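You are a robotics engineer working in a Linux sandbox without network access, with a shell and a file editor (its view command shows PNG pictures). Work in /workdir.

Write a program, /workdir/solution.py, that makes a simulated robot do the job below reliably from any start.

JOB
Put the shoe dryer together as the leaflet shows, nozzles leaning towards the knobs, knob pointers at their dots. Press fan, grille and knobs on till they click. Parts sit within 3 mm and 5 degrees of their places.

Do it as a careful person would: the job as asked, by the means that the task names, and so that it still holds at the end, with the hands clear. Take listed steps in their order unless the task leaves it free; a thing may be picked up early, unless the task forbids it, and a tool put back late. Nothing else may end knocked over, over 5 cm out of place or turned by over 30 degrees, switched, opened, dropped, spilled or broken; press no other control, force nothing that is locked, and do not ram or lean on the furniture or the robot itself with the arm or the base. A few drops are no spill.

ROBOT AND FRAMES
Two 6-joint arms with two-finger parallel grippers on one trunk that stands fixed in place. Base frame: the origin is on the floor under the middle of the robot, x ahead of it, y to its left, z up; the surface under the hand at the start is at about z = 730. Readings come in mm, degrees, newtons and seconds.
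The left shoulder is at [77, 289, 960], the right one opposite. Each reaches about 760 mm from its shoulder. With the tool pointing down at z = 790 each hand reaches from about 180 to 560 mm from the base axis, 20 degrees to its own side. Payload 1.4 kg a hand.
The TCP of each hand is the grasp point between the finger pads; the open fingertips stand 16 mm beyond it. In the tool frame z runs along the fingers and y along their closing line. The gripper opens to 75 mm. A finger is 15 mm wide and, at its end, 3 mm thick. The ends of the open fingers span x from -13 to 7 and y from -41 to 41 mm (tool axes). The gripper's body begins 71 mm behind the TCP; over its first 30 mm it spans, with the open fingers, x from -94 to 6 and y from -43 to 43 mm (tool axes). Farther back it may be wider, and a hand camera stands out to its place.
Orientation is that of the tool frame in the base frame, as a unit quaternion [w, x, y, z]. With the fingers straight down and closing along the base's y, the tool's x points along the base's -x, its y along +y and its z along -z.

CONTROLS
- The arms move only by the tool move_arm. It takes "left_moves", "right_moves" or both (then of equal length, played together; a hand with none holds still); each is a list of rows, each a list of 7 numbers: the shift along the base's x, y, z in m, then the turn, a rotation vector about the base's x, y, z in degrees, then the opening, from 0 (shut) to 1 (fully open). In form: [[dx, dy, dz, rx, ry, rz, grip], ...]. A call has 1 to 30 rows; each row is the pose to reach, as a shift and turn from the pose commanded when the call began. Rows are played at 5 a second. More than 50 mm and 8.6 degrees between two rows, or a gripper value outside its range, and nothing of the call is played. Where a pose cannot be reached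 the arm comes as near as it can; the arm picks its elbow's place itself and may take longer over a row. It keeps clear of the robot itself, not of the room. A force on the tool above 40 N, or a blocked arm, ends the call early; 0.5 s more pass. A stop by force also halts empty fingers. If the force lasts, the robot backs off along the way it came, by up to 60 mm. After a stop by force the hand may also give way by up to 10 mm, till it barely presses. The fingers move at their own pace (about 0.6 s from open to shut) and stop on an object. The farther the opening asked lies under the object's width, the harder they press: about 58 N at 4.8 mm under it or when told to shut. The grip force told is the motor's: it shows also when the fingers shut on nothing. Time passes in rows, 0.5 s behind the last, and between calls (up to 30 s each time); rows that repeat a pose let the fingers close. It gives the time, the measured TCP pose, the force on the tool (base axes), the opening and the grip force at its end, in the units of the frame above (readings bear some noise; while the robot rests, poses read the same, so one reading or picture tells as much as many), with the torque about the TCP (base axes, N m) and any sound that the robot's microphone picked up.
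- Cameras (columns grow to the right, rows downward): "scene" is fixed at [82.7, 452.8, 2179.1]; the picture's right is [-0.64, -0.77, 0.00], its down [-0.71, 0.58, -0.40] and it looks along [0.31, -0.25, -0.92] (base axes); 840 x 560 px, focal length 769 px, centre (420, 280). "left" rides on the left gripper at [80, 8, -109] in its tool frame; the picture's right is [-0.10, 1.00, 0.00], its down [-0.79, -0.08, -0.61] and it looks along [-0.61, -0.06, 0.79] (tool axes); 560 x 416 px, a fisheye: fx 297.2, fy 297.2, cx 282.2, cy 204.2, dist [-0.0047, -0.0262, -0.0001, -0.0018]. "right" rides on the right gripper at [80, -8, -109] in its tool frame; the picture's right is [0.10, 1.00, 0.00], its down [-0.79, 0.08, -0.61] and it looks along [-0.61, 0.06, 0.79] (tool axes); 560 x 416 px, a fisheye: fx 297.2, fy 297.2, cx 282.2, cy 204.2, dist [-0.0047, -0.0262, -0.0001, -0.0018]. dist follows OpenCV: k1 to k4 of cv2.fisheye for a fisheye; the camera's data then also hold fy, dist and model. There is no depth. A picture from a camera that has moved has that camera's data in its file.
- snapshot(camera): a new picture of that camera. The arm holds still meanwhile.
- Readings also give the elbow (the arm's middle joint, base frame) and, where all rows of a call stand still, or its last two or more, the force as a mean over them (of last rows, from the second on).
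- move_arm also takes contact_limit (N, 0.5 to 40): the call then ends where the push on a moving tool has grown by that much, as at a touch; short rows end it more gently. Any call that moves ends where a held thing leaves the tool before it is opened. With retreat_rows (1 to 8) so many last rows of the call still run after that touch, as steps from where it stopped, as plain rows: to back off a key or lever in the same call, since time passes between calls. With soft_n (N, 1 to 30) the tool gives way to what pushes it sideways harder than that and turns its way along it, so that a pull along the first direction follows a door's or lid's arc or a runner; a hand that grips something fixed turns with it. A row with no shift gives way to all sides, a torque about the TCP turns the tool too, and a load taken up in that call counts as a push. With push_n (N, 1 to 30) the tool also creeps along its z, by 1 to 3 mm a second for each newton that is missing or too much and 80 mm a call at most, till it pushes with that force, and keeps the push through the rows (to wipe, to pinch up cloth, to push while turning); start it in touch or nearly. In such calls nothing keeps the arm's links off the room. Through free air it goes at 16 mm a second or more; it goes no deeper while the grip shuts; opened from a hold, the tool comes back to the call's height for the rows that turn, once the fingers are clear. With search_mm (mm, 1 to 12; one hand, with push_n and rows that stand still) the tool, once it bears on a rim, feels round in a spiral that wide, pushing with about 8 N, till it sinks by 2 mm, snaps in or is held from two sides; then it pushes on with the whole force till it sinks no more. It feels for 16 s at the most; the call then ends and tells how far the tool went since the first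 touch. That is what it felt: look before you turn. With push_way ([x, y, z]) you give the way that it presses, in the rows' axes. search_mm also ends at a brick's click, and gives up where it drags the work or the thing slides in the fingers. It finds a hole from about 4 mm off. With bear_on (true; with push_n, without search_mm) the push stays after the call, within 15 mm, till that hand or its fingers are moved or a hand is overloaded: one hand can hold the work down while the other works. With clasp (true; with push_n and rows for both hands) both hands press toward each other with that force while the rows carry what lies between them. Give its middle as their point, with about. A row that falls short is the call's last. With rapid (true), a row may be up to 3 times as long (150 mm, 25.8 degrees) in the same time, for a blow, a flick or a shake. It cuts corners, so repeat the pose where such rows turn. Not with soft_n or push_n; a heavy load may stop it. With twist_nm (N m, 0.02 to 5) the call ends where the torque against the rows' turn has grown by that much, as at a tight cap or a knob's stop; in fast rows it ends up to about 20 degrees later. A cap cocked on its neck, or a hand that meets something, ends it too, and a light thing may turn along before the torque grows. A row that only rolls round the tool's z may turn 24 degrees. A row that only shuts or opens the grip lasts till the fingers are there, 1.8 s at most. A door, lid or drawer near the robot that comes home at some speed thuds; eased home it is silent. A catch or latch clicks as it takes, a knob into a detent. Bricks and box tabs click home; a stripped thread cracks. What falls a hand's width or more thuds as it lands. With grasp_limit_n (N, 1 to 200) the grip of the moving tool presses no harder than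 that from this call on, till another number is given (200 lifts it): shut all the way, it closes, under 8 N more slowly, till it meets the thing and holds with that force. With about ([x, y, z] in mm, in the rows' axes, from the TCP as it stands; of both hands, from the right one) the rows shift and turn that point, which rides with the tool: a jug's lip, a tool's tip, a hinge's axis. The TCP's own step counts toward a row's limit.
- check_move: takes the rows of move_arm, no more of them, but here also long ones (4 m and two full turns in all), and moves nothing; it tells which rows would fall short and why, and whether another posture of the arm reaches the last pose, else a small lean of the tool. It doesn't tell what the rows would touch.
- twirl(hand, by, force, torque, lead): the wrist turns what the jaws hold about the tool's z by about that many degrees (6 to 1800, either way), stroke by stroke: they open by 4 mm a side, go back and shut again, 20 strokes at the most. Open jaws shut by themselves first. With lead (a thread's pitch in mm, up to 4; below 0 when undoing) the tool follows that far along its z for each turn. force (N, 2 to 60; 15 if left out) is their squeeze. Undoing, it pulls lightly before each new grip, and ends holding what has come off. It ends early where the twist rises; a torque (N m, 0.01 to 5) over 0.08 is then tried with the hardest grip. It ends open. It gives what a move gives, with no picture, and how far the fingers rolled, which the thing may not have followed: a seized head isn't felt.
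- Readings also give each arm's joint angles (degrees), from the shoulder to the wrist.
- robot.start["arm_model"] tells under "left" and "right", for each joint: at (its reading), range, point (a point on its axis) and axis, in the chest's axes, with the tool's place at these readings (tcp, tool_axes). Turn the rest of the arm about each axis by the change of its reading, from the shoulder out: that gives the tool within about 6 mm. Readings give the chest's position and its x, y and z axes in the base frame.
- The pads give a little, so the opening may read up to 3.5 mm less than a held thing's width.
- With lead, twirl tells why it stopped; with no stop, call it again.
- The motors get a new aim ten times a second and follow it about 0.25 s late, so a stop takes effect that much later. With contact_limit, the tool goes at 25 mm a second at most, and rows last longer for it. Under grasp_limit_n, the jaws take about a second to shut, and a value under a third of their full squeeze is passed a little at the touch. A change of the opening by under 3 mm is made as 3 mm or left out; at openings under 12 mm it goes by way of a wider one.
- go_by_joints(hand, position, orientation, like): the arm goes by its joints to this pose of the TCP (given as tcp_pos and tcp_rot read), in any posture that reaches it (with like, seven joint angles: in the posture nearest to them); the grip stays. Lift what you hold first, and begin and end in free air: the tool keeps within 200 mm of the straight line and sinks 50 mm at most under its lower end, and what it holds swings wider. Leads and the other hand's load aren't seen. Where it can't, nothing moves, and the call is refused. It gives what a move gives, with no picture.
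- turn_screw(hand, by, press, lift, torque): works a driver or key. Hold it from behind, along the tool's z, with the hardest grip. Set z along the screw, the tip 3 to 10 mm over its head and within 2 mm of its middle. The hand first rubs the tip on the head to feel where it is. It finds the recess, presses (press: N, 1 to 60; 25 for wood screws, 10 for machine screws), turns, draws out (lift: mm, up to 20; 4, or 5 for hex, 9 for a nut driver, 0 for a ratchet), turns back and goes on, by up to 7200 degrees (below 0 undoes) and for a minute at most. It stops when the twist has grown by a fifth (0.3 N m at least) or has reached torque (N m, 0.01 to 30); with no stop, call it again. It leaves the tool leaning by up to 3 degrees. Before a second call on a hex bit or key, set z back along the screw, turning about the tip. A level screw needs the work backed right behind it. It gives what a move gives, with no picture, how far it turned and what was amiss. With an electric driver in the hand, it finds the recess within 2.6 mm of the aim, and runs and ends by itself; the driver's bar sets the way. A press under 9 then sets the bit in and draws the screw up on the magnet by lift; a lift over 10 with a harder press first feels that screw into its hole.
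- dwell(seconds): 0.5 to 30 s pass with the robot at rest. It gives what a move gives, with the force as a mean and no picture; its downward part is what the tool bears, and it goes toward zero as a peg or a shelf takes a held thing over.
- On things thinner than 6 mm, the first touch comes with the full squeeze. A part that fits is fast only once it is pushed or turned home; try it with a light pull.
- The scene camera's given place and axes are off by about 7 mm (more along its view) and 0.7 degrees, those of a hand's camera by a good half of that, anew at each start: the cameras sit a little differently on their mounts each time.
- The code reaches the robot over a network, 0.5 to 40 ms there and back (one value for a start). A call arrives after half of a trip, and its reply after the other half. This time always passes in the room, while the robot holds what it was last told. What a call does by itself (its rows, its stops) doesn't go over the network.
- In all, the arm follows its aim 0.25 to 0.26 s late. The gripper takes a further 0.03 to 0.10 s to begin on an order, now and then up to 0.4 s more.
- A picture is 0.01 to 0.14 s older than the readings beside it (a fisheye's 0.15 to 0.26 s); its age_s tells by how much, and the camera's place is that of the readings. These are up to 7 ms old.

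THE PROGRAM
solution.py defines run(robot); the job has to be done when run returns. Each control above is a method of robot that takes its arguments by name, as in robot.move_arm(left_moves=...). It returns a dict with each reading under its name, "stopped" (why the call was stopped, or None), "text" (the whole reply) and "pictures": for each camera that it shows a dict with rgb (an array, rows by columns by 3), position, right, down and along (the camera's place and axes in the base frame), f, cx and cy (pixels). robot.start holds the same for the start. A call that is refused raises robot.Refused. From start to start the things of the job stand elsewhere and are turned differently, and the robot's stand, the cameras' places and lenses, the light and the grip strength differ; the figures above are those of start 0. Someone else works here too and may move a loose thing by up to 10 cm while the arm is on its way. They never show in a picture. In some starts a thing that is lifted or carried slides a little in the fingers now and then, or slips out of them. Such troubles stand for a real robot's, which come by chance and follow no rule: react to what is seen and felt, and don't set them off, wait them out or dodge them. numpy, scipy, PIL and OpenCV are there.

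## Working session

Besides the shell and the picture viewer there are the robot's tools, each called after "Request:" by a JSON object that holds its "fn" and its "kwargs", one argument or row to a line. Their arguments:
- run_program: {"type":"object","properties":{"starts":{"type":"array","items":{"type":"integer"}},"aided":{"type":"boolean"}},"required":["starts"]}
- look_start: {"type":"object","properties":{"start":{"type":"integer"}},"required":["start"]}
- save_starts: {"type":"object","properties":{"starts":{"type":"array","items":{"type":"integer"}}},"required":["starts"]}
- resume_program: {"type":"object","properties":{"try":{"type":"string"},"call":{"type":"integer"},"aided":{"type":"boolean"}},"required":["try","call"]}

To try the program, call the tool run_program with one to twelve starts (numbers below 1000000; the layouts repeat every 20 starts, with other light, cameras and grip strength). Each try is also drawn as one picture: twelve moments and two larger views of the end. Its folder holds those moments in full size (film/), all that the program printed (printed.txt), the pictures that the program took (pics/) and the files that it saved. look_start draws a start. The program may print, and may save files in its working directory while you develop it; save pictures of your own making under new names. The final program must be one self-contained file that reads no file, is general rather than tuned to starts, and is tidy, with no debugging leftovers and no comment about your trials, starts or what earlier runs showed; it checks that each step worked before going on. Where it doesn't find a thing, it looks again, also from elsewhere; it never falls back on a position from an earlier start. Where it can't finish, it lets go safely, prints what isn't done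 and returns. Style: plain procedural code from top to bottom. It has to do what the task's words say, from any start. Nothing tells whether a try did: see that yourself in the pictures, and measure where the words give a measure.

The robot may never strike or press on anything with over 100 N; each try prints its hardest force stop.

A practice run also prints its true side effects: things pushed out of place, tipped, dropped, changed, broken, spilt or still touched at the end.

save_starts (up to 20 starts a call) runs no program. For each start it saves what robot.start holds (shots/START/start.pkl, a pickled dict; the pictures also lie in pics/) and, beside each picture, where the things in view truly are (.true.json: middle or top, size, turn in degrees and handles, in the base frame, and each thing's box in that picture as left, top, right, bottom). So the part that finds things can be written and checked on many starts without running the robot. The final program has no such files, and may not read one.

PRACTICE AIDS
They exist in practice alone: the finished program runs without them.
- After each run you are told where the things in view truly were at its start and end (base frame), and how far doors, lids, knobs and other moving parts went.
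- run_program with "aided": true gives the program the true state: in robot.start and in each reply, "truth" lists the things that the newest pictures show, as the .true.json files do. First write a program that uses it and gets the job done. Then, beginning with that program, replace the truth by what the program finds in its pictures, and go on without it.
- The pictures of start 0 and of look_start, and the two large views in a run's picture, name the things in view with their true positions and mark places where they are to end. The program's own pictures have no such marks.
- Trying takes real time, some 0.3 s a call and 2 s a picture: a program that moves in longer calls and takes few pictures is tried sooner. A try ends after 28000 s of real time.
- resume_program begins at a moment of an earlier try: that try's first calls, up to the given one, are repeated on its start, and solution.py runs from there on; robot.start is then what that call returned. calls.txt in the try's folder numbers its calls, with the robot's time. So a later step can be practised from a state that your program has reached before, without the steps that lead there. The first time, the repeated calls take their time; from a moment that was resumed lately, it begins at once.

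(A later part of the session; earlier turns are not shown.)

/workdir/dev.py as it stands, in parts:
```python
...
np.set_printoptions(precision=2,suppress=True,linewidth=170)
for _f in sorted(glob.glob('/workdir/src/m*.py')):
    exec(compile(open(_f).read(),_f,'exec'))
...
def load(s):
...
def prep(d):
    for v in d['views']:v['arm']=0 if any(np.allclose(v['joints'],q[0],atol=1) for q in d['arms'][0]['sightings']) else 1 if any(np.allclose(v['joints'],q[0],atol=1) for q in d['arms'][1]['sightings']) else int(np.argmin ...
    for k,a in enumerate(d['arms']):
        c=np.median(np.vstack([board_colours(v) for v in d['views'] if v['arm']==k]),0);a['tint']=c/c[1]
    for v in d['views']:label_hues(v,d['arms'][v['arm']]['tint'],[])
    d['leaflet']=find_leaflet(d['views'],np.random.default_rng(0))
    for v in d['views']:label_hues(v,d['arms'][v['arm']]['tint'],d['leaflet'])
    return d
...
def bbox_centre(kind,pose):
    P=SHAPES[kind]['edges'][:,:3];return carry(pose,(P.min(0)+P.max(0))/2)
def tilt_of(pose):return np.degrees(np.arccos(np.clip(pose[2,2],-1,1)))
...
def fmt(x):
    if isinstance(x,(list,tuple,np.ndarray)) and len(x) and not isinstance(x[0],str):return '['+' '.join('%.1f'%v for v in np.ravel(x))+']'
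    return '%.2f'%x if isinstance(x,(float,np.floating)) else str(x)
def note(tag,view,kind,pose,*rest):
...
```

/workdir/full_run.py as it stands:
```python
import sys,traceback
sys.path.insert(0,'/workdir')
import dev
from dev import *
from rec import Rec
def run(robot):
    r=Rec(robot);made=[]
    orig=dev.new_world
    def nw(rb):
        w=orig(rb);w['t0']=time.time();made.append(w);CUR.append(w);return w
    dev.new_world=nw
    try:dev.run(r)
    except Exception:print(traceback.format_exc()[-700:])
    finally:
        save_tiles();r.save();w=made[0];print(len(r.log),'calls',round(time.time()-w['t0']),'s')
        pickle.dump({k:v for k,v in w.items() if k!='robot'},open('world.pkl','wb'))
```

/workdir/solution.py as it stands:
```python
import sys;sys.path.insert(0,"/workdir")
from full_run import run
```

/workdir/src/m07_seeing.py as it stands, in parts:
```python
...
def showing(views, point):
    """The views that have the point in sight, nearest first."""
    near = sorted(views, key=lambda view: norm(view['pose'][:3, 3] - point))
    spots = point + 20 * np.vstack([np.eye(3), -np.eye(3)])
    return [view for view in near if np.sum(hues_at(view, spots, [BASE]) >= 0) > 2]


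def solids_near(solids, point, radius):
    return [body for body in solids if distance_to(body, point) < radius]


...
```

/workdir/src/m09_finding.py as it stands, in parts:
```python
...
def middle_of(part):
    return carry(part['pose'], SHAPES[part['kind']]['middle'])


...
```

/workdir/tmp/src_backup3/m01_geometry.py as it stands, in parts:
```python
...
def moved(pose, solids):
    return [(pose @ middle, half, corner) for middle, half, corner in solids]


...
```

```bash
cd /workdir; cat src/m07*.py; cat rec.py t39.py t41.py tv.py
```

```text
# ---------------------------------------------------------------- finding the parts

WOOD_TINT = np.array([1.19, 1, 0.74])
HUE_SECTORS = {TEAL: (160, 207, 0.36), GREEN: (213, 264, 0.45), YELLOW: (271, 287, 0.32), ORANGE: (300, 329, 0.58),
               RED: (330, 380, 0.35), BLUE: (95, 155, 0.22)}
MAT = solid(166, -172, 44, 203, TABLE, TABLE + 1)
LEAFLET_WIDTH, LEAFLET_HEIGHT, LEAFLET_LEAN = 420, 297, 27.5
CELL = 4.0
SURE_ENOUGH, BEYOND_DOUBT = 0.45, 0.72
WHOLE_TABLE = np.array([[-310, -590, TABLE - 3], [350, 610, 70]])


def corners_of(body):
    signs = np.array([[x, y, z] for x in (-1, 0, 1) for y in (-1, -0.5, 0, 0.5, 1) for z in (-1, 1)])
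    return carry(body[0], signs * body[1])


def covered_by(view, solids):
    """Which pixels show one of the solids."""
    image = np.zeros(view['open'].shape, np.uint8)
    for body in solids:
        fill_hull(image, project(view, corners_of(body)))
    return image > 0


def board_colours(view):
    points = np.array([[x, y, BOARD] for x in range(-190, 121, 15) for y in range(-380, 381, 15)])
    pixels = project(view, points[~hidden(view['pose'][:3, 3], points, FIXTURES, 3)])
    colours = sample(view['rgb'], pixels)
    return colours[(sample(view['open'], pixels) > 0.99) & (colours.max(1) < 240)]


def label_hues(view, tint, papers):
    """Give each pixel its hue class. On the base, the mat and the papers only dark grey counts as grey."""
    rgb = cv2.GaussianBlur(view['rgb'], (0, 0), 0.7) * (WOOD_TINT / tint).astype(np.float32) + 6
    redness, blueness = np.log(rgb[..., 0] / rgb[..., 1]), np.log(rgb[..., 2] / rgb[..., 1])
    strength, angle = np.hypot(redness, blueness), (np.degrees(np.arctan2(blueness, redness)) - 60) % 360 + 60
    warmth = 0.5 * redness - 0.85 * blueness
    neutral = (redness > -0.085) & (warmth < 0.17) & (strength < 0.25)
    ground = ~neutral & (strength < 0.45) & (view['open'] > 0)
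    light = rgb[..., 1] / np.median(rgb[..., 1][ground] if ground.sum() > 500 else rgb[..., 1])
    hues = np.full(light.shape, GROUND_HUE, np.uint8)
    hues[covered_by(view, FIXTURES) | ((light < 0.45) & (redness < 0)) | (view['rgb'][..., 0] > 245)] = UNSURE
    tinged = np.interp(light, [0.25, 0.35, 0.5, 0.7, 1], [0.47, 0.39, 0.27, 0.21, 0.17])
    hues[neutral | ((warmth < tinged) & (strength < tinged + 0.05) & (redness > -0.085))] = GREY
    hues[neutral & (light > 1.5)] = WHITE
    for surface, share in [([BASE], 0.35), ([MAT], 0.65), (papers, 0.7)]:
        area = covered_by(view, surface) & (hues == GREY)
        lit = covered_by(view, surface) & neutral & (view['open'] > 0)
        if lit.any():
            hues[area & (light > share * np.percentile(light[lit], 70))] = UNSURE
    for hue, (first, last, least) in HUE_SECTORS.items():
        hues[(angle > first) & (angle < last) & (strength > least)] = hue
    rims = cv2.morphologyEx((hues == YELLOW).astype(np.uint8), cv2.MORPH_CLOSE, np.ones((5, 5), np.uint8))
    for outline in cv2.findContours(rims, cv2.RETR_EXTERNAL, cv2.CHAIN_APPROX_SIMPLE)[0]:
        cv2.fillConvexPoly(rims, cv2.convexHull(outline), 1)
    hues[(rims > 0) & (hues <= GREY)] = YELLOW
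    view['hues'], view['light'], view['pale'] = hues, light, (neutral & (light > 0.9)).astype(np.float32)


def hues_at(view, points, screens):
    """The hue class that the view shows for each point, -1 where it doesn't show the point."""
    height, width = view['open'].shape
    column, row = np.clip(np.rint(project(view, points)), 0, [width - 1, height - 1]).astype(int).T
    hues = np.where(view['open'][row, column] > 0, view['hues'][row, column].astype(np.int8), -1)
    shown = np.flatnonzero(hues >= 0)
    hues[shown[hidden(view['pose'][:3, 3], points[shown], screens)]] = -1
    return hues


def count_votes(views, points, screens):
    """How many views show each hue class at each point."""
    votes = np.zeros((BLUE + 2, len(points)), np.uint8)
    for view in views:
        votes[hues_at(view, points, screens), np.arange(len(points))] += 1
    return votes[:-1]


def support(votes, hue):
    """From -1 to 1: how well the votes agree that there is a thing of this hue."""
    votes = votes.astype(np.float32)
    against = votes[GROUND_HUE] + votes[WHITE] + 0.15 * (votes[UNSURE:].sum(0) - votes[hue])
    return (votes[hue] - against) / (votes[hue] + against + 1)


def climb(score, poses, spreads, random, tries=120):
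    """The best pose found by shaking the best of the given ones by ever smaller (6-number) spreads."""
    for wobble in spreads:
        best = poses[np.argsort(-score(poses))[:6]]
        poses = best[random.integers(len(best), size=tries)]
        steps = random.normal(0, 1, (tries, 6)) * wobble
        poses[:, :3, :3] = Rotation.from_rotvec(steps[:, 3:], degrees=True).as_matrix() @ poses[:, :3, :3]
        poses[:, :3, 3] += steps[:, :3]
        poses = np.concatenate([best, poses])
    scores = score(poses)
    return poses[scores.argmax()], scores.max()


def find_leaflet(views, random):
    """Solids of the leaflet's card and its strut; none if no view shows it."""
    lean, half = rot(Y, LEAFLET_LEAN), LEAFLET_WIDTH / 2
    border = [(y, z, 0, out) for y in np.linspace(-half + 20, half - 20, 9) for z, out in ((0, -1), (LEAFLET_HEIGHT, 1))]
    border += [(side * half, z, side, 0) for side in (-1, 1) for z in np.linspace(15, LEAFLET_HEIGHT - 15, 8)]
    border = np.array(border)
    points = [carry(lean, np.column_stack([0 * border[:, 0], border[:, :2] + way * border[:, 2:]]))
              for way in (-5, -40, 5, 25)]
    points, signs = np.vstack(points), np.repeat([1, 1, -1, -1], len(border))

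    def score(poses):
        total = np.zeros(len(poses))
        for view in views:
            pixels = project(view, carry(poses, points))
            total += ((sample(view['pale'], pixels) - 0.5) * sample(view['open'], pixels)) @ signs
        return total

    x, y, yaw = np.mgrid[130:341:30, -450:481:30, -24:25:8].reshape(3, -1)
    pose, merit = climb(score, shift(x, y, TABLE) @ rot(Z, yaw), np.outer([12, 8, 5, 3, 2, 1], [1, 1, 0, 0, 0, 0.3]), random)
    card = moved(pose @ lean, [solid(2, 0, 3, half + 1, 0, LEAFLET_HEIGHT)])
    strut = moved(pose @ shift(x=181) @ rot(Y, -20), [solid(0, 0, 4, half - 5, 0, 215)])
    return card + strut if merit > 40 else []


def edge_evidence(view, shape, pose, reach, screens):
    """Find the shape's outline in a view: its points, their pixel offsets and slopes, and which were found."""
    eye = carry(inv(pose), view['pose'][:3, 3])
    edges, marks = shape['edges'], shape['marks']
    facing = [np.sum((eye - edges[:, :3]) * edges[:, k:k + 3], 1) for k in (6, 9)]
    outline = facing[0] * facing[1] < 0
    edges = edges[outline, :6] * np.where(facing[1][outline, None] > 0, [1, 1, 1, -1, -1, -1], 1)
    edges = edges[~hidden(eye, edges[:, :3], shape['solids'], -0.7)]
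    if shape['hue'] == GREY:
        edges = edges[carry(pose, edges[:, :3])[:, Z] > TABLE + 6]
    rays, light, dark = unit(eye - marks[:, :3]), marks[:, 6:9], marks[:, 9:]
    shaded = ((light - dark) @ pose[Z, :3] > 0.6) | np.all(light == dark, 1)
    marks = marks[shaded & (np.sum(rays * light, 1) > 0.3) & (np.sum(rays * dark, 1) > 0.3), :6]
    is_mark = np.repeat([False, True], [len(edges), len(marks)])
    points = carry(pose, np.vstack([edges, marks])[:, :3])
    pixels, normals, slopes = edge_geometry(view, points, np.vstack([edges, marks])[:, 3:] @ pose[:3, :3].T)
    shown = (sample(view['open'], pixels) > 0.99) & ~hidden(view['pose'][:3, 3], points, screens, 0.5)
    points, pixels, normals, slopes, is_mark = (a[shown] for a in (points, pixels, normals, slopes, is_mark))
    offsets = np.arange(-reach - 2.25, reach + 2.3, 0.5)
    line = pixels[:, None] + offsets[:, None] * normals[:, None]
    colours = sample(view['rgb'], line)
    column, row = np.moveaxis(np.clip(np.rint(line), 0, np.array(view['open'].shape[::-1]) - 1).astype(int), -1, 0)
    hues = view['hues'][row, column]
    own = uniform_filter1d((hues == shape['hue']) + 0.4 * (hues == UNSURE), 3, axis=1)
    step, middle = colours[:, 5:-2] - colours[:, 2:-5], (offsets[7:] + offsets[:-7]) / 2
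    level = colours[:, 5:-2].mean(2) + colours[:, 2:-5].mean(2) + 40
    tinting = norm(step - step.mean(2, keepdims=True), axis=2)
    contrast = np.where(is_mark[:, None], np.maximum(step.sum(2), 0) / 2, np.hypot(norm(step, axis=2), 2 * tinting))
    border = np.where(is_mark[:, None], 0.7 * own[:, :-7], own[:, :-7] * (1.25 - own[:, 7:]) + 0.05)
    found, merit = best_peak(contrast, middle, border * np.exp(-0.5 * (middle / reach) ** 2) / level)
    telling = np.where(is_mark, 1, 1 - 0.6 * own[:, -4:].mean(1))
    return points, found, slopes, merit > 0.03, np.maximum(telling, merit > 0.03)


def fit_shape(views, shape, pose, reaches, screens, prior, expected):
    """Move the pose till the shape's outline lies on the pictures' edges; also gives information and fit."""
    pivot = shift(*shape['middle'])
    pose, expected = pose @ pivot, expected @ pivot
    for reach in reaches:
        evidence = [edge_evidence(view, shape, pose @ inv(pivot), reach, screens) for view in views]
        points, offsets, slopes, found, telling = (np.concatenate(column) for column in zip(*evidence))
        rows = motion_rows(points[found], slopes[found], pose[:3, 3])
        step, information = robust_step(rows, offsets[found], 0.25 + reach / 5, prior, gap(pose, expected))
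        pose = nudge(pose, step)
    fit = np.sum(np.exp(-0.5 * ((offsets[found] - rows @ step) / 0.6) ** 2)) / (telling.sum() + 20)
    return pose @ inv(pivot), information, fit


def look_alikes(kind):
    """Moves that take a part into poses that look much the same."""
    middle = shift(*SHAPES[kind]['middle'])
    flips = [np.eye(4), rot(Y, 180)]
    if kind.endswith('duct'):
        flips += [rot(Z, 90), rot(Z, 90) @ rot(Y, 180)]
    elif kind == 'cartridge':
        flips = [np.eye(4), rot(Y, 90)]
    elif kind.endswith('knob'):
        flips += [rot(Z, yaw) @ rot(Y, 90) for yaw in (0, 90, 180, 270)]
    elif kind == 'nozzle':
        flips = [np.eye(4), rot(Y, -28) @ rot(X, 180) @ rot(Y, 28)]
    return [middle @ flip @ inv(middle) for flip in flips]


def showing(views, point):
    """The views that have the point in sight, nearest first."""
    near = sorted(views, key=lambda view: norm(view['pose'][:3, 3] - point))
    spots = point + 20 * np.vstack([np.eye(3), -np.eye(3)])
    return [view for view in near if np.sum(hues_at(view, spots, [BASE]) >= 0) > 2]


def solids_near(solids, point, radius):
    return [body for body in solids if distance_to(body, point) < radius]


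def wrong_shade(views, shape, pose):
    """How far the part's brightness lies outside of what its kind has; lying, a duct catches more light."""
    points = carry(pose, shape['inside'])
    lights = np.concatenate([sample(view['light'], project(view, points))[hues_at(view, points, []) == shape['hue']]
                             for view in views])
    light = np.median(lights) / (1 + 0.5 * norm(pose[:2, Z])) if len(lights) else 1
    return min(abs(np.log(light / np.clip(light, *shape['shades']))), 0.6)


def match(views, kind, pose, screens, reaches=(5, 4, 3, 2, 1.5), prior=spread(10, 15), expected=None):
    """Refine a guessed pose, pulled towards the expected one; gives a finding, with a quality from outline and hues."""
    shape = SHAPES[kind]
    screens = around(solids_near(screens, pose[:3, 3], 260), pose[:3, 3])
    pose, information, fit = fit_shape(views, shape, pose, reaches, screens, prior, pose if expected is None else expected)
    points = carry(pose, np.vstack([shape['inside'], shape['outside']]))
    inside, outside = support(count_votes(views, points, screens), shape['hue']).reshape(2, -1)
    quality = fit + 0.5 * inside.mean() - 0.5 * np.maximum(outside, 0).mean()
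    return {'kind': kind, 'pose': pose, 'information': information, 'fit': fit, 'quality': quality, 'pointer seen': False}


def judge(views, kind, pose, screens, reaches=(5, 4, 3, 2, 1.5)):
    """As match, with the quality lessened if the part has the wrong shade, floats or sticks in something."""
    finding, shape = match(views, kind, pose, screens, reaches), SHAPES[kind]
    points = carry(finding['pose'], shape['inside'])
    near = GROUND + solids_near(screens, points[0], 180)
    heights = [distance_to(body, points).min() for body in near]
    misplaced = max(-min(heights[:2]), 0) + min(max(min(heights) - 6, 0), 10)
    within = np.any([distance_to(body, points) < 0 for body in near if body[1][Z] != (HOLDER_TOP - BOARD) / 2], 0)
    crowded = np.mean(within & np.all([distance_to(hole, points) > 0 for hole in HOLES], 0))
    finding['quality'] -= 0.04 * misplaced + 1.5 * max(crowded - 0.25, 0) + wrong_shade(views, shape, finding['pose'])
    return finding


def best_of(findings):
    return max(findings, key=lambda finding: finding['quality'])


def pointer_turn(views, kind, pose):
    """By how much the white pointer on a knob is turned from the pose's x axis; None if no view shows it."""
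    angles, along, across = np.arange(-180, 180, 1.0), np.arange(2.0, 9.5), np.arange(-3.5, 3.6, 0.25)
    strip = np.stack(np.broadcast_arrays(along[:, None], across, KNOB_OUTLINE[1][1]), -1).reshape(-1, 3)
    points = carry(pose @ rot(Z, angles), strip).reshape(len(angles), len(along), len(across), 3)
    total, weights = np.zeros(len(angles)), 0
    for view in views:
        eye = carry(inv(pose), view['pose'][:3, 3]) - strip[0]
        if unit(eye)[Z] < 0.3:
            continue
        pixels = project(view, points)
        white = uniform_filter1d(np.log(sample(view['rgb'].min(2), pixels) + 8), 7, axis=2)
        own = sample(np.float32(view['hues'] == SHAPES[kind]['hue']) + np.float32(view['hues'] == UNSURE) / 2, pixels)
        flanked = (own[..., :-18] * own[..., 18:]).mean(1, keepdims=True) ** 0.25
        bar = (white[..., 9:-9] - (white[..., :-18] + white[..., 18:]) / 2) * flanked
        shows = np.minimum(bar, 1.3 * np.median(bar, 1, keepdims=True)).mean(1).max(1)
        if shows.max() > np.clip(4 * np.percentile(shows, 75), 0.05, 0.15):
            weight = unit(eye)[Z] / norm(eye) ** 3
            total, weights = total + weight * shows, weights + weight
    if not weights:
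        return None
    best = angles[total.argmax()]
    peak = np.maximum(total - 0.75 * total.max(), 0) * (np.abs((angles - best + 180) % 360 - 180) < 30)
    return np.degrees(np.angle(peak @ np.exp(1j * np.radians(angles))))


def vents_are_low(views, pose):
    """Whether a cartridge's dark vents lie towards the bottom of this pose; standing, it is taken to be upright."""
    if abs(pose[Z, Z]) > 0.8:
        return pose[Z, Z] > 0
    x, z = np.meshgrid([-15.5, -8, 0, 8, 15.5], np.r_[6:20, 25:39])
    lead = 0
    for view in views:
        eye = carry(inv(pose), view['pose'][:3, 3])
        points = carry(pose, np.stack([x, 0 * x + np.copysign(6, eye[Y]), z], -1))
        if np.mean(hues_at(view, points.reshape(-1, 3), [BASE]) == GREEN) > 0.7:
            darkness = np.log(sample(view['rgb'][..., 1], project(view, points)) + 8) @ [3, -2, -2, -2, 3]
            lead += (darkness[:14].mean() - darkness[14:].mean()) * abs(eye[Y]) / norm(eye) ** 2
    return lead >= 0


def read_marks(views, part, trust=1.0):
    """Turn a part's pose to agree with its pointer or its vents."""
    if part['kind'] == 'cartridge' and not vents_are_low(views, part['pose']):
        part['pose'] = part['pose'] @ shift(z=44) @ rot(Y, 180)
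    turn = pointer_turn(views, part['kind'], part['pose']) if part['kind'].endswith('knob') else None
    if turn is not None:
        small = abs(turn) < 6 and part.get('pointer seen')
        part['pose'], part['pointer seen'] = part['pose'] @ rot(Z, trust * turn if small else turn), True
    return part


def settled(kind, pose):
    """The pose laid level on its nearest side and put down on the table or the board."""
    middle = pose @ shift(*SHAPES[kind]['middle'])
    axis = middle[:3, np.abs(middle[Z, :3]).argmax()]
    axis = axis * np.sign(axis[Z])
    middle = nudge(middle, np.concatenate([[0, 0, 0], unit(np.cross(axis, UP)) * angle_between(axis, UP)]))
    pose = middle @ shift(*-SHAPES[kind]['middle'])
    points = carry(pose, SHAPES[kind]['edges'][:, :3])
    return shift(z=-min(distance_to(body, points + 100 * UP).min() - 100 for body in GROUND)) @ pose


def best_reading(views, guesses, screens, random):
    """The best finding near the guesses (kind, pose); while it is doubtful, its neighbours are tried too."""
    findings = [judge(views, kind, pose @ flip, screens) for kind, pose in guesses for flip in look_alikes(kind)]
    for turn in range(24):
        best = best_of(findings)
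        if not 0.1 + 0.012 * turn < best['quality'] < 1 - 0.008 * turn:
            break
        kind = random.choice([best['kind']] + [kind for kind, _ in guesses if kind.endswith('duct')])
        middle = best['pose'] @ shift(*SHAPES[best['kind']]['middle'])
        middle = nudge(middle, random.normal(0, [2, 2, 2, 6, 6, 6]))
        if kind.endswith('duct'):
            middle = middle @ shift(z=random.choice([-12, 0, 12])) @ rot(Z, random.normal(0, 25))
        flips = look_alikes(kind)
        pose = middle @ shift(*-SHAPES[kind]['middle']) @ flips[turn % len(flips)]
        findings.append(judge(views, kind, settled(kind, pose) if turn // 4 % 2 == 0 else pose, screens))
    best = best_of(findings)
    return read_marks(views, judge(views, best['kind'], best['pose'], screens, (3, 2, 1.5)))


def search_field(field, corner, kind, seed, random):
    """The pose near the seed at which a part of this kind best fills a grid of support values."""
    shape = SHAPES[kind]
    points = np.vstack([shape['inside'], shape['outside'][::2]]) - shape['middle']
    weights = np.repeat([1, -0.7], [len(shape['inside']), len(points) - len(shape['inside'])]) / len(shape['inside'])

    def score(poses):
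        cells = np.clip(((carry(poses, points) - corner) / CELL + 0.5).astype(int), 0, np.array(field.shape) - 1)
        return field[cells[..., X], cells[..., Y], cells[..., Z]] @ weights

    guesses = []
    for _ in range(3):
        poses = shift(*(seed + random.normal(0, 6, (1500, 3))).T)
        poses[:, :3, :3] = Rotation.random(len(poses), random_state=random).as_matrix()
        poses[:100, :3, :3] = rot(Z, random.uniform(0, 360, 100))[:, :3, :3]
        guesses.append(climb(score, poses, np.outer([8, 6, 5, 4, 3, 2, 1.5, 1], [1, 1, 1, 2, 2, 2]), random, 200))
    pose, merit = max(guesses, key=lambda guess: guess[1])
    return pose @ shift(*-shape['middle']), merit


def find_parts(views, wanted, region, known, random):
    """Findings, best first, of the wanted kinds {kind: count} in a box region, beside the known solids."""
    corner = region[0]
    grid = np.stack(np.meshgrid(*(np.arange(low, high, CELL) for low, high in region.T), indexing='ij'), -1)
    floor = count_votes(views, grid[:, :, 0].reshape(-1, 3), [BASE]).reshape(-1, *grid.shape[:2])
    table = cv2.erode((floor[GROUND_HUE] > floor[GREY] + floor[WHITE]).astype(np.uint8), None)
    fill_hull(table, np.argwhere(table | (distance_to(GROUND[1], grid[:, :, 0]) < 0))[:, ::-1].copy())
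    free = np.repeat(cv2.dilate(table, None, iterations=5)[..., None] > 0, grid.shape[2], 2)

    def clear_out(solids, margin):
        for body in solids:
            extent = (carry(body[0], body[1] * np.array(list(np.ndindex(2, 2, 2))) * 2 - body[1]) - corner) / CELL
            block = tuple(slice(max(int(a) - 2, 0), max(int(b) + 4, 0)) for a, b in zip(extent.min(0), extent.max(0)))
            free[block] &= distance_to(body, grid[block]) > margin

    free &= np.pad(np.ones(np.array(free.shape) - 2, bool), 1)
    clear_out([GROUND[1], BASE] + known, 0)
    votes = count_votes(views, grid[free], [BASE] + [body for body in known if norm(body[1]) > 150])
    counted, findings, screens = free.copy(), [], FIXTURES + known
    for hue in dict.fromkeys(SHAPES[kind]['hue'] for kind in wanted):
        kinds = [kind for kind in wanted if SHAPES[kind]['hue'] == hue]
        field = np.full(free.shape, -1, np.float32)
        field[counted] = support(votes, hue)
        seeds = sum(weight * gaussian_filter(np.maximum(field, 0), width, mode='constant', truncate=2.5)
                    for weight, width in ((1.25, 1.6), (-1.25, 7)))
        for _ in range(2 * sum(wanted[kind] for kind in kinds) + 10):
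            seed = grid[np.unravel_index(np.argmax(seeds * free), seeds.shape)]
            sure = [finding['kind'] for finding in findings if finding['quality'] > BEYOND_DOUBT]
            if np.max(seeds * free) < 0.2 or all(sure.count(kind) >= wanted[kind] for kind in kinds):
                break
            near = showing(views, seed)[:9]
            guesses = [(kind, search_field(np.where(free, field, -0.5), corner, kind, seed, random)[0]) for kind in kinds]
            best = best_reading(near, guesses, screens, random)
            if best['quality'] > SURE_ENOUGH:
                findings.append(best)
                screens = screens + moved(best['pose'], SHAPES[best['kind']]['solids'])
                clear_out(moved(best['pose'], SHAPES[best['kind']]['solids']), 2)
                for body in moved(best['pose'], SHAPES[best['kind']]['solids']):
                    near = np.nonzero(seeds > 0.15)
                    seeds[near] *= distance_to(body, grid[near]) > 12
            near = np.nonzero(seeds > 0.15)
            seeds[near] *= norm(grid[near] - seed, axis=1) > 30
    return sorted(findings, key=lambda finding: -finding['quality'])


"""dev: recording proxy for the robot"""
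import pickle,time,cv2,numpy as np
class Rec:
    def __init__(s,robot):
        s.truth=None;s.r=robot;s.start=robot.start;s.Refused=robot.Refused;s.log=[('start',{},robot.start)]
    def __getattr__(s,n):
        f=getattr(s.r,n)
        def g(**kw):
            r=f(**kw)
            if n=='snapshot':t=r.get('truth');s.truth=t['things'] if isinstance(t,dict) else t
            s.log.append((n,kw,{k:v for k,v in r.items() if k!='pictures'}));return r
        return g
    def save(s,**extra):pickle.dump(dict(log=s.log,**extra),open('log.pkl','wb'))
"""kinematic dry run of the planner on saved surveys"""
from dev import *
import dev
from t22 import light_world
for s in map(int,sys.argv[1:]):
    w,d=light_world(s);w['t0']=t=time.time();out=[]
    for a in w['arms']:a['held']=None
    def co(world,m):
        p=m['part'];out.append(f"{p['kind'][0]}{p['kind'][1]}:{m['arm']['name'][0]}"+(f"s{m['skew']:.0f}" if m['skew'] else '')+(f"/{m['slant']:.0f}" if m['slant']>50 else '')+('' if m['last'] else '>'))
        p['pose']=m['to']['rest']
        if m['last']:p['home']=m['goal']['part']=m['to']
        else:p['detours']=p.get('detours',0)+1
    dev.carry_out=co;dev.find_again=lambda *a:None;dev.look_for_missing=lambda *a:None
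    dev.note=lambda tag,v,k,p,*r:out.append(tag.upper()) if tag in('early','NO PLAN') else None
    left=assemble(w)
    print(s,d['origin'][:2],' '.join(out),'LEFT' if left else '',[(p['kind'],middle_of(p).round(),round(tilt_of(p['pose']))) for p in spare_parts(w,left[0])] if left else '',round(time.time()-t),flush=True)
from dev import *
from t22 import light_world
def why(w,p,extra=[],skews=SKEWS):
    kind,pose=p['kind'],p['pose'];table=GRASPS[kind]
    for arm in w['arms']:
        solids=obstacles(w,arm,[p])+extra;n=np.zeros(5,int);best=[]
        for sk in skews:
            tools=pose@table['poses']@sk[1];st=np.stack([tools,tools@shift(z=-table['back']),shift(z=lift_from(pose))@tools])
            u=np.flatnonzero(tools[:,2,2]<.3);n[0]+=len(u)
            room=joint_room(arm,st[:,u]);n[1]+=(room[0]>2).sum();u=u[room.min(0)>2];n[2]+=len(u)
            if not len(u):continue
            h=np.min([arm_clearance(arm,joints_for(arm,s[u]),HAND_SPHERES,solids,20) for s in st],0);n[3]+=(h>2).sum()
            g=gape_for(table,sk[0])
            for k,hh in zip(u[np.argsort(-h)[:40]],-np.sort(-h)[:40]):
                F=gripper_spheres(g[k])[:-len(HAND_SPHERES)];f=sphere_clearance(st[:,k],F,solids,6).min();o=sphere_clearance(st[:1,k],F,moved(pose,SHAPES[kind]['solids']),6).min()
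                best.append((min(hh-2,f-.3,o-.3 if sk[0] else 9),hh,f,o,sk[0],np.degrees(np.arccos(-tools[k,2,2])),table['poses'][k][2,3],joint_room(arm,st[:,k]).min()))
            n[4]+=np.isfinite(grasp_costs(arm,kind,pose,solids,sk)).sum()
        print(' ',arm['name'],n,*[fmt(b[1:]) for b in sorted(best,reverse=True)[:2]])
if __name__=='__main__':
  for s,k,at in ((0,'long',(203,66)),(0,'long',(215,118)),(4,'heat',(-218,83)),(3,'timer',(-200,-50)),(12,'short',(189,98)),(12,'short',(207,225)),(4,'long',(210,29))):
    w,d=light_world(s)
    for a in w['arms']:a['held']=None
    p=min([p for p in w['parts'] if p['kind'].startswith(k)],key=lambda p:norm(middle_of(p)[:2]-at));print(s,d['origin'],p['kind'],middle_of(p),'axis',p['pose'][:3,2],'y',p['pose'][:3,1]);why(w,p)
"""tv.py run idx... : tiles of recorded fits (and raw crops with -r, full with -f)"""
from dev import *
run=glob.glob(f'runs/{sys.argv[1]}*')[0] if '/' not in sys.argv[1] else sys.argv[1];T=pickle.load(open(run+'/tiles.pkl','rb'));ims=[];lab=[]
size=int(([a[2:] for a in sys.argv if a.startswith('-s')]+[330])[0]);cols=int(([a[2:] for a in sys.argv if a.startswith('-c')]+[4])[0])
for i in [int(a) for a in sys.argv[2:] if a[0]!='-']:
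    tag,kind,pose,v=T[i];v=full_view(v)
    if '-f' in sys.argv:ims.append(bgr(v));lab.append(i);continue
    ims.append(tile2(v,kind,pose,size));lab.append(f'{i} {tag}')
    if '-r' in sys.argv:
        al=project(v,carry(pose,SHAPES[kind]['inside']));c=np.clip((al.max(0)+al.min(0))/2,0,[559,415]);w=int(min((al.max(0)-al.min(0)).max(),300)*.65)+5
        ims.append(cv2.resize(cv2.getRectSubPix(bgr(v),(2*w,2*w),(float(c[0]),float(c[1]))),(size,size),interpolation=cv2.INTER_CUBIC));lab.append('')
mont(ims,cols,'tmp/v.png',labels=lab)
```

```bash
cd /workdir; cp -r src tmp/src_backup4; cat > build.py <<'E'
"""concatenate src/m*.py into solution.py without the debug lines"""
import glob,sys
parts=[]
for f in sorted(glob.glob('/workdir/src/m*.py')):
    parts.append('\n'.join(l for l in open(f).read().split('\n') if not l.endswith('# DBG')).strip('\n'))
s='\n\n\n'.join(parts)+'\n'
while '\n\n\n\n' in s:s=s.replace('\n\n\n\n','\n\n\n')
assert 'note(' not in s
compile(s,'solution.py','exec')
open(sys.argv[1] if len(sys.argv)>1 else '/workdir/solution.py','w').write(s);print(s.count('\n'),'lines')
E
python3 build.py tmp/sol_test.py; grep -n nozzle runs/021_start26/notes.txt | grep -v found | cut -c1-170 | tail -50; cat t22.py | head -20
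```

```text
2107 lines
249:plan nozzle 2.86 [3.3 2.9 inf 3.1]
250:MOVE nozzle right [167.8 -215.6 -21.8] 1.00 to [49.0 98.0 127.0] 1.00 skew 0.00 slant 58.30 1 654 641.48
251:check nozzle [0.9 -1.2 1.2 -0.2 -0.3 -0.6] 0.37 0.51 #88
252:shut nozzle 22.30 17.62 [-0.0 -1.2 -0.1] [0.2 0.0 0.0]
253:load nozzle [0.1 0.1 0.1 -0.0 -0.0 0.1] 0.11 0.16 slip 0.37 [-3.7 -1.4 6.6 0.4 -1.2 -0.2] False #89
254:load nozzle [0.5 -1.3 0.1 0.2 0.1 -0.2] 0.25 0.39 slip 0.48 [1.7 -1.1 2.0 0.2 7.3 0.3] True #90
255:load nozzle [0.4 -0.3 -0.5 -0.1 0.3 0.1] 0.24 0.39 slip 0.47 [1.5 -0.1 1.1 0.1 6.2 0.5] True #91
256:landed nozzle [1.9 -1.6 0.4 -0.1 -0.4 -0.1] [1.1 0.4 5.7]
257:loaded nozzle [1.8 -1.2 0.7 -0.0 -0.4 -0.1]
268:load nozzle [0.6 -0.3 -0.4 -0.1 0.3 0.0] 0.28 0.44 slip 0.49 [1.1 -0.1 -0.2 -0.3 3.1 0.1] True #92
269:load nozzle [0.1 -0.1 -0.5 -0.1 0.1 -0.1] 0.30 0.45 slip 0.49 [2.3 -0.3 -1.0 0.2 9.4 0.3] True #93
270:landed nozzle [-6.9 -5.3 -12.7 -1.2 2.0 -0.2] [0.6 -0.2 2.2]
272:seat nozzle [-0.3 0.5 1.0 2.5 0.4 -2.5] 0.40 [6.0 5.6 4.5 1.1 1.2] #94
273:plan nozzle 2.50 [3.2 2.5 2.8]
274:MOVE nozzle right [32.0 -371.8 -10.9] 1.00 to [49.0 -98.0 127.0] 1.00 skew 0.00 slant 36.00 1 707 694.30
275:check nozzle [-0.7 -0.3 0.2 -0.6 0.5 0.2] 0.47 0.61 #95
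276:shut nozzle 39.10 40.66 [0.5 0.1 -0.1] [1.7 -1.3 1.0]
277:load nozzle [-1.8 -2.1 0.2 0.3 -0.6 -0.2] 0.44 0.55 slip 0.66 [-2.9 -2.1 2.3 0.3 -2.9 -0.1] True #96
278:load nozzle [-0.1 -0.1 0.3 -0.0 -0.1 0.0] 0.45 0.55 slip 0.63 [-1.2 -0.1 3.1 -0.1 -1.6 0.2] True #97
279:load nozzle [0.3 0.0 0.2 0.0 0.2 0.0] 0.47 0.57 slip 0.66 [-0.2 0.1 2.6 -0.1 0.6 0.2] True #98
280:landed nozzle [1.7 0.6 3.4 0.3 -0.6 0.3] [2.3 0.9 6.1]
281:loaded nozzle [2.1 0.4 2.1 0.2 -0.6 0.3]
292:load nozzle [0.1 0.1 -0.0 -0.0 0.1 0.1] 0.42 0.51 slip 0.56 [-0.8 0.1 2.1 0.0 -1.6 0.1] True #99
293:load nozzle [-0.4 -0.1 0.0 0.0 -0.0 0.0] 0.48 0.57 slip 0.63 [-1.5 -0.1 2.8 -0.0 -2.3 0.2] True #100
294:landed nozzle [-9.5 -4.8 -13.2 -0.9 2.6 0.1] [0.8 0.3 0.9]
296:seat nozzle [-2.3 -1.0 -1.0 -0.3 2.8 -0.2] 0.39 [5.3 4.7 4.8 2.1 1.0] #101
297:plan nozzle 3.24 [3.2 3.1]
298:MOVE nozzle right [149.5 -331.9 -21.8] 1.00 to [-49.0 98.0 67.0] 1.00 skew 0.00 slant 49.94 1 761 751.43
299:check nozzle [-0.2 0.1 -0.1 0.0 -0.4 -0.9] 0.42 0.54 #102
300:shut nozzle 21.80 17.83 [2.5 1.5 0.3] [2.8 0.9 0.4]
301:load nozzle [-2.2 -2.9 1.2 0.7 -1.0 -0.4] 0.36 0.49 slip 0.51 [-2.6 -3.0 1.8 0.7 -2.0 -0.7] False #103
302:load nozzle [0.1 -0.2 -0.2 -0.0 -0.0 -0.0] 0.30 0.42 slip 0.53 [-0.1 0.4 0.9 -1.3 0.7 0.2] True #104
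303:load nozzle [0.4 -0.1 -0.5 -0.1 0.1 -0.1] 0.35 0.49 slip 0.56 [-0.2 0.5 0.5 -1.4 -1.3 0.2] True #105
304:landed nozzle [-0.4 -0.1 -1.0 -0.3 0.1 0.3] [0.1 0.4 5.0]
305:loaded nozzle [-0.1 0.4 -0.3 -0.2 0.1 0.3]
315:seat nozzle [-0.7 0.9 0.3 1.2 0.8 -0.2] 0.40 [5.9 5.3 4.3 1.0 0.1] #106
316:plan nozzle 1.90 [1.9]
317:MOVE nozzle right [-19.1 -267.8 -11.0] 1.00 to [-49.0 -98.0 67.0] 1.00 skew 0.00 slant 21.00 1 801 786.13
318:check nozzle [-0.4 -0.2 0.1 -0.3 0.6 -0.0] 0.44 0.55 #107
319:shut nozzle 39.10 41.60 [-0.1 -0.6 -0.1] [0.3 0.2 0.8]
320:load nozzle [-0.7 -1.9 -0.3 0.5 0.0 -0.1] 0.31 0.38 slip 0.46 [-1.3 -1.7 2.5 0.7 3.1 -0.2] True #108
321:load nozzle [-0.0 -0.2 0.0 -0.0 0.0 0.0] 0.40 0.44 slip 0.47 [0.4 -0.2 -2.5 0.0 0.6 -0.0] True #109
322:load nozzle [0.3 -0.2 0.0 0.0 0.3 -0.0] 0.37 0.43 slip 0.48 [0.5 -0.2 0.5 0.1 2.8 0.0] True #110
323:landed nozzle [-6.7 -3.5 -9.9 -0.6 1.9 -0.3] [-0.7 -0.4 0.8]
325:seat nozzle [-2.0 0.3 0.5 -0.2 1.5 -0.1] 0.39 [5.1 4.6 3.9 1.7 0.3] #111
from dev import *
import itertools
def light_world(s):
    d=load(s);F,leaf=pickle.load(open(f'/workdir/tmp/found{s}.pkl','rb'))
    w={'robot':None,'arms':d['arms'],'parts':[],'unseen':[],'leaflet':leaf,'random':np.random.default_rng(0)}
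    for k in SHAPES:w['parts']+=[dict(f) for f in F if f['kind']==k][:COUNTS.get(k,1)]
    for p in w['parts']:
        if p['kind']=='cartridge' and p['pose'][2,2]<-.5:p['pose']=p['pose']@shift(z=44)@rot(Y,180)
    return w,d
if __name__=='__main__':
  for s in map(int,sys.argv[1:]):
    w,d=light_world(s);t=time.time();txt=f"{s} kit {d['origin'][:2]}"
    for kind,places in leaflet_steps():
        parts=[p for p in w['parts'] if p['kind']==kind];txt+=' |'
        for pl in places:
            if not parts:break
            for th in (False,True):
                R=[plan_moves(w,p,pl,th) for p in parts];i=int(np.argmin([r[0] for r in R]));c,m=R[i]
                if c<3.5:break
            if m is None:txt+=f" [X T{tilt_of(parts[i]['pose']):.0f} {parts[i]['pose'][:2,3].round()}]"
```

```bash
cd /workdir; python3 tv.py runs/021_start26 88 91 95 98 101 102 106 111 -r -s300 -c4
```

```text
(no output)
```

View /workdir/tmp/v.png

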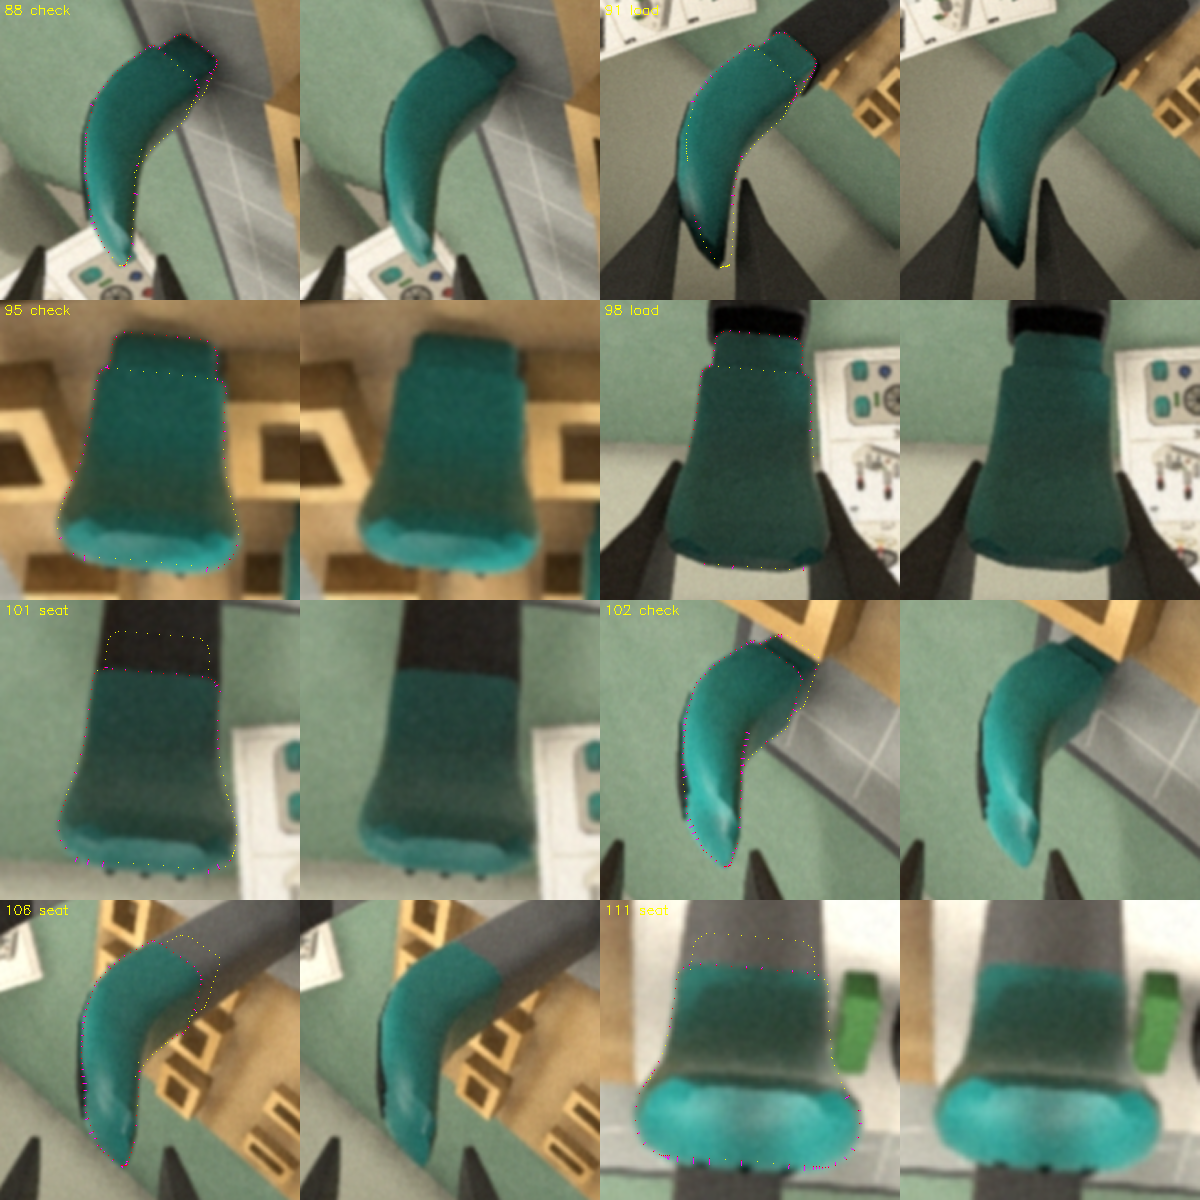

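```bash
cd /workdir; cat > t44.py <<'E'
"""collect nozzle instances (views cropped to what is needed) for the shape refit"""
from dev import *
out=[]
for s in range(20):
    d=prep(load(s));F,leaf=pickle.load(open(f'tmp/found{s}.pkl','rb'))
    for f in [f for f in F if f['kind']=='nozzle'][:4]:
        V=showing(d['views'],middle_of(f))[:5]
        scr=FIXTURES+leaf+[b for g in F if g is not f and g['quality']>.6 for b in moved(g['pose'],SHAPES[g['kind']]['solids'])]
        T=[t for t in d['truth'] if t['name']=='dryer nozzle' and norm(t['c']-bbox_centre('nozzle',f['pose']))<15]
        t=T[0] if T else None
        small=[{k:(v[k].round().astype(np.uint8) if k in('rgb','open') else v[k]) for k in('rgb','open','hues','pose','focal','centre','dist')} for v in V]
        out.append((s,f['pose'],small,solids_near(scr,f['pose'][:3,3],260),t))
        print(s,f['pose'][:3,3].round(1),round(tilt_of(f['pose']),1),'q %.2f'%f['quality'],None if t is None else (fmt(bbox_centre('nozzle',f['pose'])-t['c']),t['tilt'],t.get('size')))
pickle.dump(out,open('tmp/nozzles.pkl','wb'))
E
timeout 550 python3 t44.py | awk 'NR%2==0' | cut -c1-130; ls -la tmp/nozzles.pkl
```

```text
0 [  33.6 -333.4  -57.4] 1.1 q 0.91 ('[-0.8 -0.1 0.5]', 0, [40.0, 55.0, 86.0])
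0 [ -37.7 -261.1  -57.5] 0.6 q 0.81 ('[-0.1 -0.6 0.3]', 0, [40.0, 55.0, 86.0])
1 [ 174.4 -274.4  -68.4] 0.8 q 1.01 ('[0.6 -0.9 0.4]', 0, [40.0, 55.0, 86.0])
1 [  38.  -364.2  -57.2] 0.8 q 0.92 ('[-0.2 -1.1 0.6]', 0, [40.0, 55.0, 86.0])
2 [  88.5 -340.3  -55. ] 1.2 q 0.97 ('[-1.1 -0.2 0.9]', 0, [40.0, 55.0, 86.0])
2 [  16.6 -276.4  -57.3] 0.8 q 0.82 ('[-0.8 -1.1 0.5]', 0, [40.0, 55.0, 86.0])
3 [ -45.  -210.2  -57.5] 1.4 q 0.96 ('[0.5 -0.8 0.4]', 0, [40.0, 55.0, 86.0])
3 [ 118.6 -272.6  -57.4] 1.2 q 0.88 ('[0.2 -1.3 0.5]', 0, [40.0, 55.0, 86.0])
4 [ 114.  -275.3  -57.2] 0.7 q 0.94 ('[-1.1 -0.3 0.7]', 0, [40.0, 55.0, 86.0])
4 [-102.6 -206.   -57.1] 0.7 q 0.87 ('[0.7 -1.0 0.7]', 0, [40.0, 55.0, 86.0])
5 [ 175.7 -295.3  -59.3] 69.0 q 1.01 ('[1.1 -0.5 0.5]', 70, [40.0, 55.0, 86.0])
5 [   8.2 -281.5  -57.2] 0.9 q 0.89 ('[-0.2 1.3 0.7]', 0, [40.0, 55.0, 86.0])
6 [ 149.1 -339.7  -68.2] 0.8 q 1.04 ('[0.1 0.2 0.6]', 0, [40.0, 55.0, 86.0])
6 [ -19.9 -275.6  -57.3] 1.0 q 1.00 ('[0.2 1.1 0.6]', 0, [40.0, 55.0, 86.0])
7 [  -6.2 -340.3  -55.3] 0.4 q 0.99 ('[-0.6 -0.1 0.4]', 0, [40.0, 55.0, 86.0])
7 [  -6.5 -215.   -55.4] 1.0 q 0.90 ('[-0.3 0.0 0.5]', 0, [40.0, 55.0, 86.0])
8 [  32.6 -360.1  -57.2] 0.9 q 0.90 ('[-0.4 -0.1 0.7]', 0, [40.0, 55.0, 86.0])
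8 [ 151.6 -311.6  -61.6] 52.5 q 0.55 ('[-2.9 0.5 1.6]', 40, [40.0, 55.0, 86.0])
9 [  78.  -376.5  -56.6] 5.9 q 0.95 ('[-0.2 0.5 0.3]', 5, [40.0, 55.0, 86.0])
9 [  54.8 -248.2  -57.4] 1.0 q 0.76 ('[-0.8 -1.0 0.5]', 0, [40.0, 55.0, 86.0])
10 [ 163.3 -164.4  -68.5] 0.8 q 0.98 ('[-0.0 -0.3 0.4]', 0, [40.0, 55.0, 86.0])
10 [ -53.6 -262.8  -57.6] 1.0 q 0.88 ('[1.1 0.1 0.3]', 0, [40.0, 55.0, 86.0])
11 [  -6.5 -215.   -55.5] 1.1 q 0.96 ('[-1.2 -0.0 0.4]', 0, [40.0, 55.0, 86.0])
11 [ -41.9 -315.8  -56.4] 3.6 q 0.79 ('[-0.2 -0.6 0.4]', 4, [40.0, 55.0, 86.0])
12 [ 160.3 -189.2  -68. ] 0.6 q 0.92 ('[0.3 -0.1 0.7]', 0, [40.0, 55.0, 86.0])
12 [  14.8 -180.3  -56.3] 7.0 q 0.82 ('[-0.2 -0.4 0.7]', 6, [40.0, 55.0, 86.0])
13 [ 192.2 -353.8  -59.3] 69.0 q 1.02 ('[1.3 -1.0 0.4]', 70, [40.0, 55.0, 86.0])
13 [ -45.1 -295.5  -57.1] 0.8 q 0.88 ('[-0.5 0.3 0.7]', 0, [40.0, 55.0, 86.0])
14 [ 144.2 -150.5  -68.6] 1.1 q 1.01 ('[0.5 0.8 0.3]', 0, [40.0, 55.0, 86.0])
14 [  33.1 -176.3  -57.2] 0.6 q 0.96 ('[0.7 0.1 0.6]', 0, [40.0, 55.0, 86.0])
15 [ 149.9 -368.7  -68.9] 1.0 q 0.97 ('[0.6 -0.5 0.0]', 0, [40.0, 55.0, 86.0])
15 [ 142.8 -294.7  -68.2] 0.9 q 0.92 ('[-0.3 0.7 0.7]', 0, [40.0, 55.0, 86.0])
16 [  23.4 -290.5  -40.8] 87.0 q 0.91 ('[-0.5 0.7 0.4]', 87, [40.0, 55.0, 86.0])
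16 [  67.8 -405.1  -49.4] 87.5 q 0.86 ('[0.9 -0.7 0.4]', 87, [40.0, 55.0, 86.0])
17 [ -76.7 -216.7  -57.7] 0.9 q 0.94 ('[0.8 -1.3 0.2]', 0, [40.0, 55.0, 86.0])
17 [  85.9 -292.8   -6.1] 72.8 q 0.50 None
18 [  -6.6 -340.2  -55.1] 1.2 q 0.99 ('[-1.2 -0.2 0.8]', 0, [40.0, 55.0, 86.0])
18 [   5.8 -278.1  -57. ] 0.7 q 0.86 ('[-1.1 -0.5 0.9]', 0, [40.0, 55.0, 86.0])
19 [  39.2 -261.7  -57.3] 0.9 q 0.92 ('[0.6 0.1 0.5]', 0, [40.0, 55.0, 86.0])
19 [ -81.9 -238.6  -57.7] 1.0 q 0.90 ('[-0.3 0.1 0.2]', 0, [40.0, 55.0, 86.0])
-rw-r--r-- 1 agent agent 411645275 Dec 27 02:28 tmp/nozzles.pkl
```

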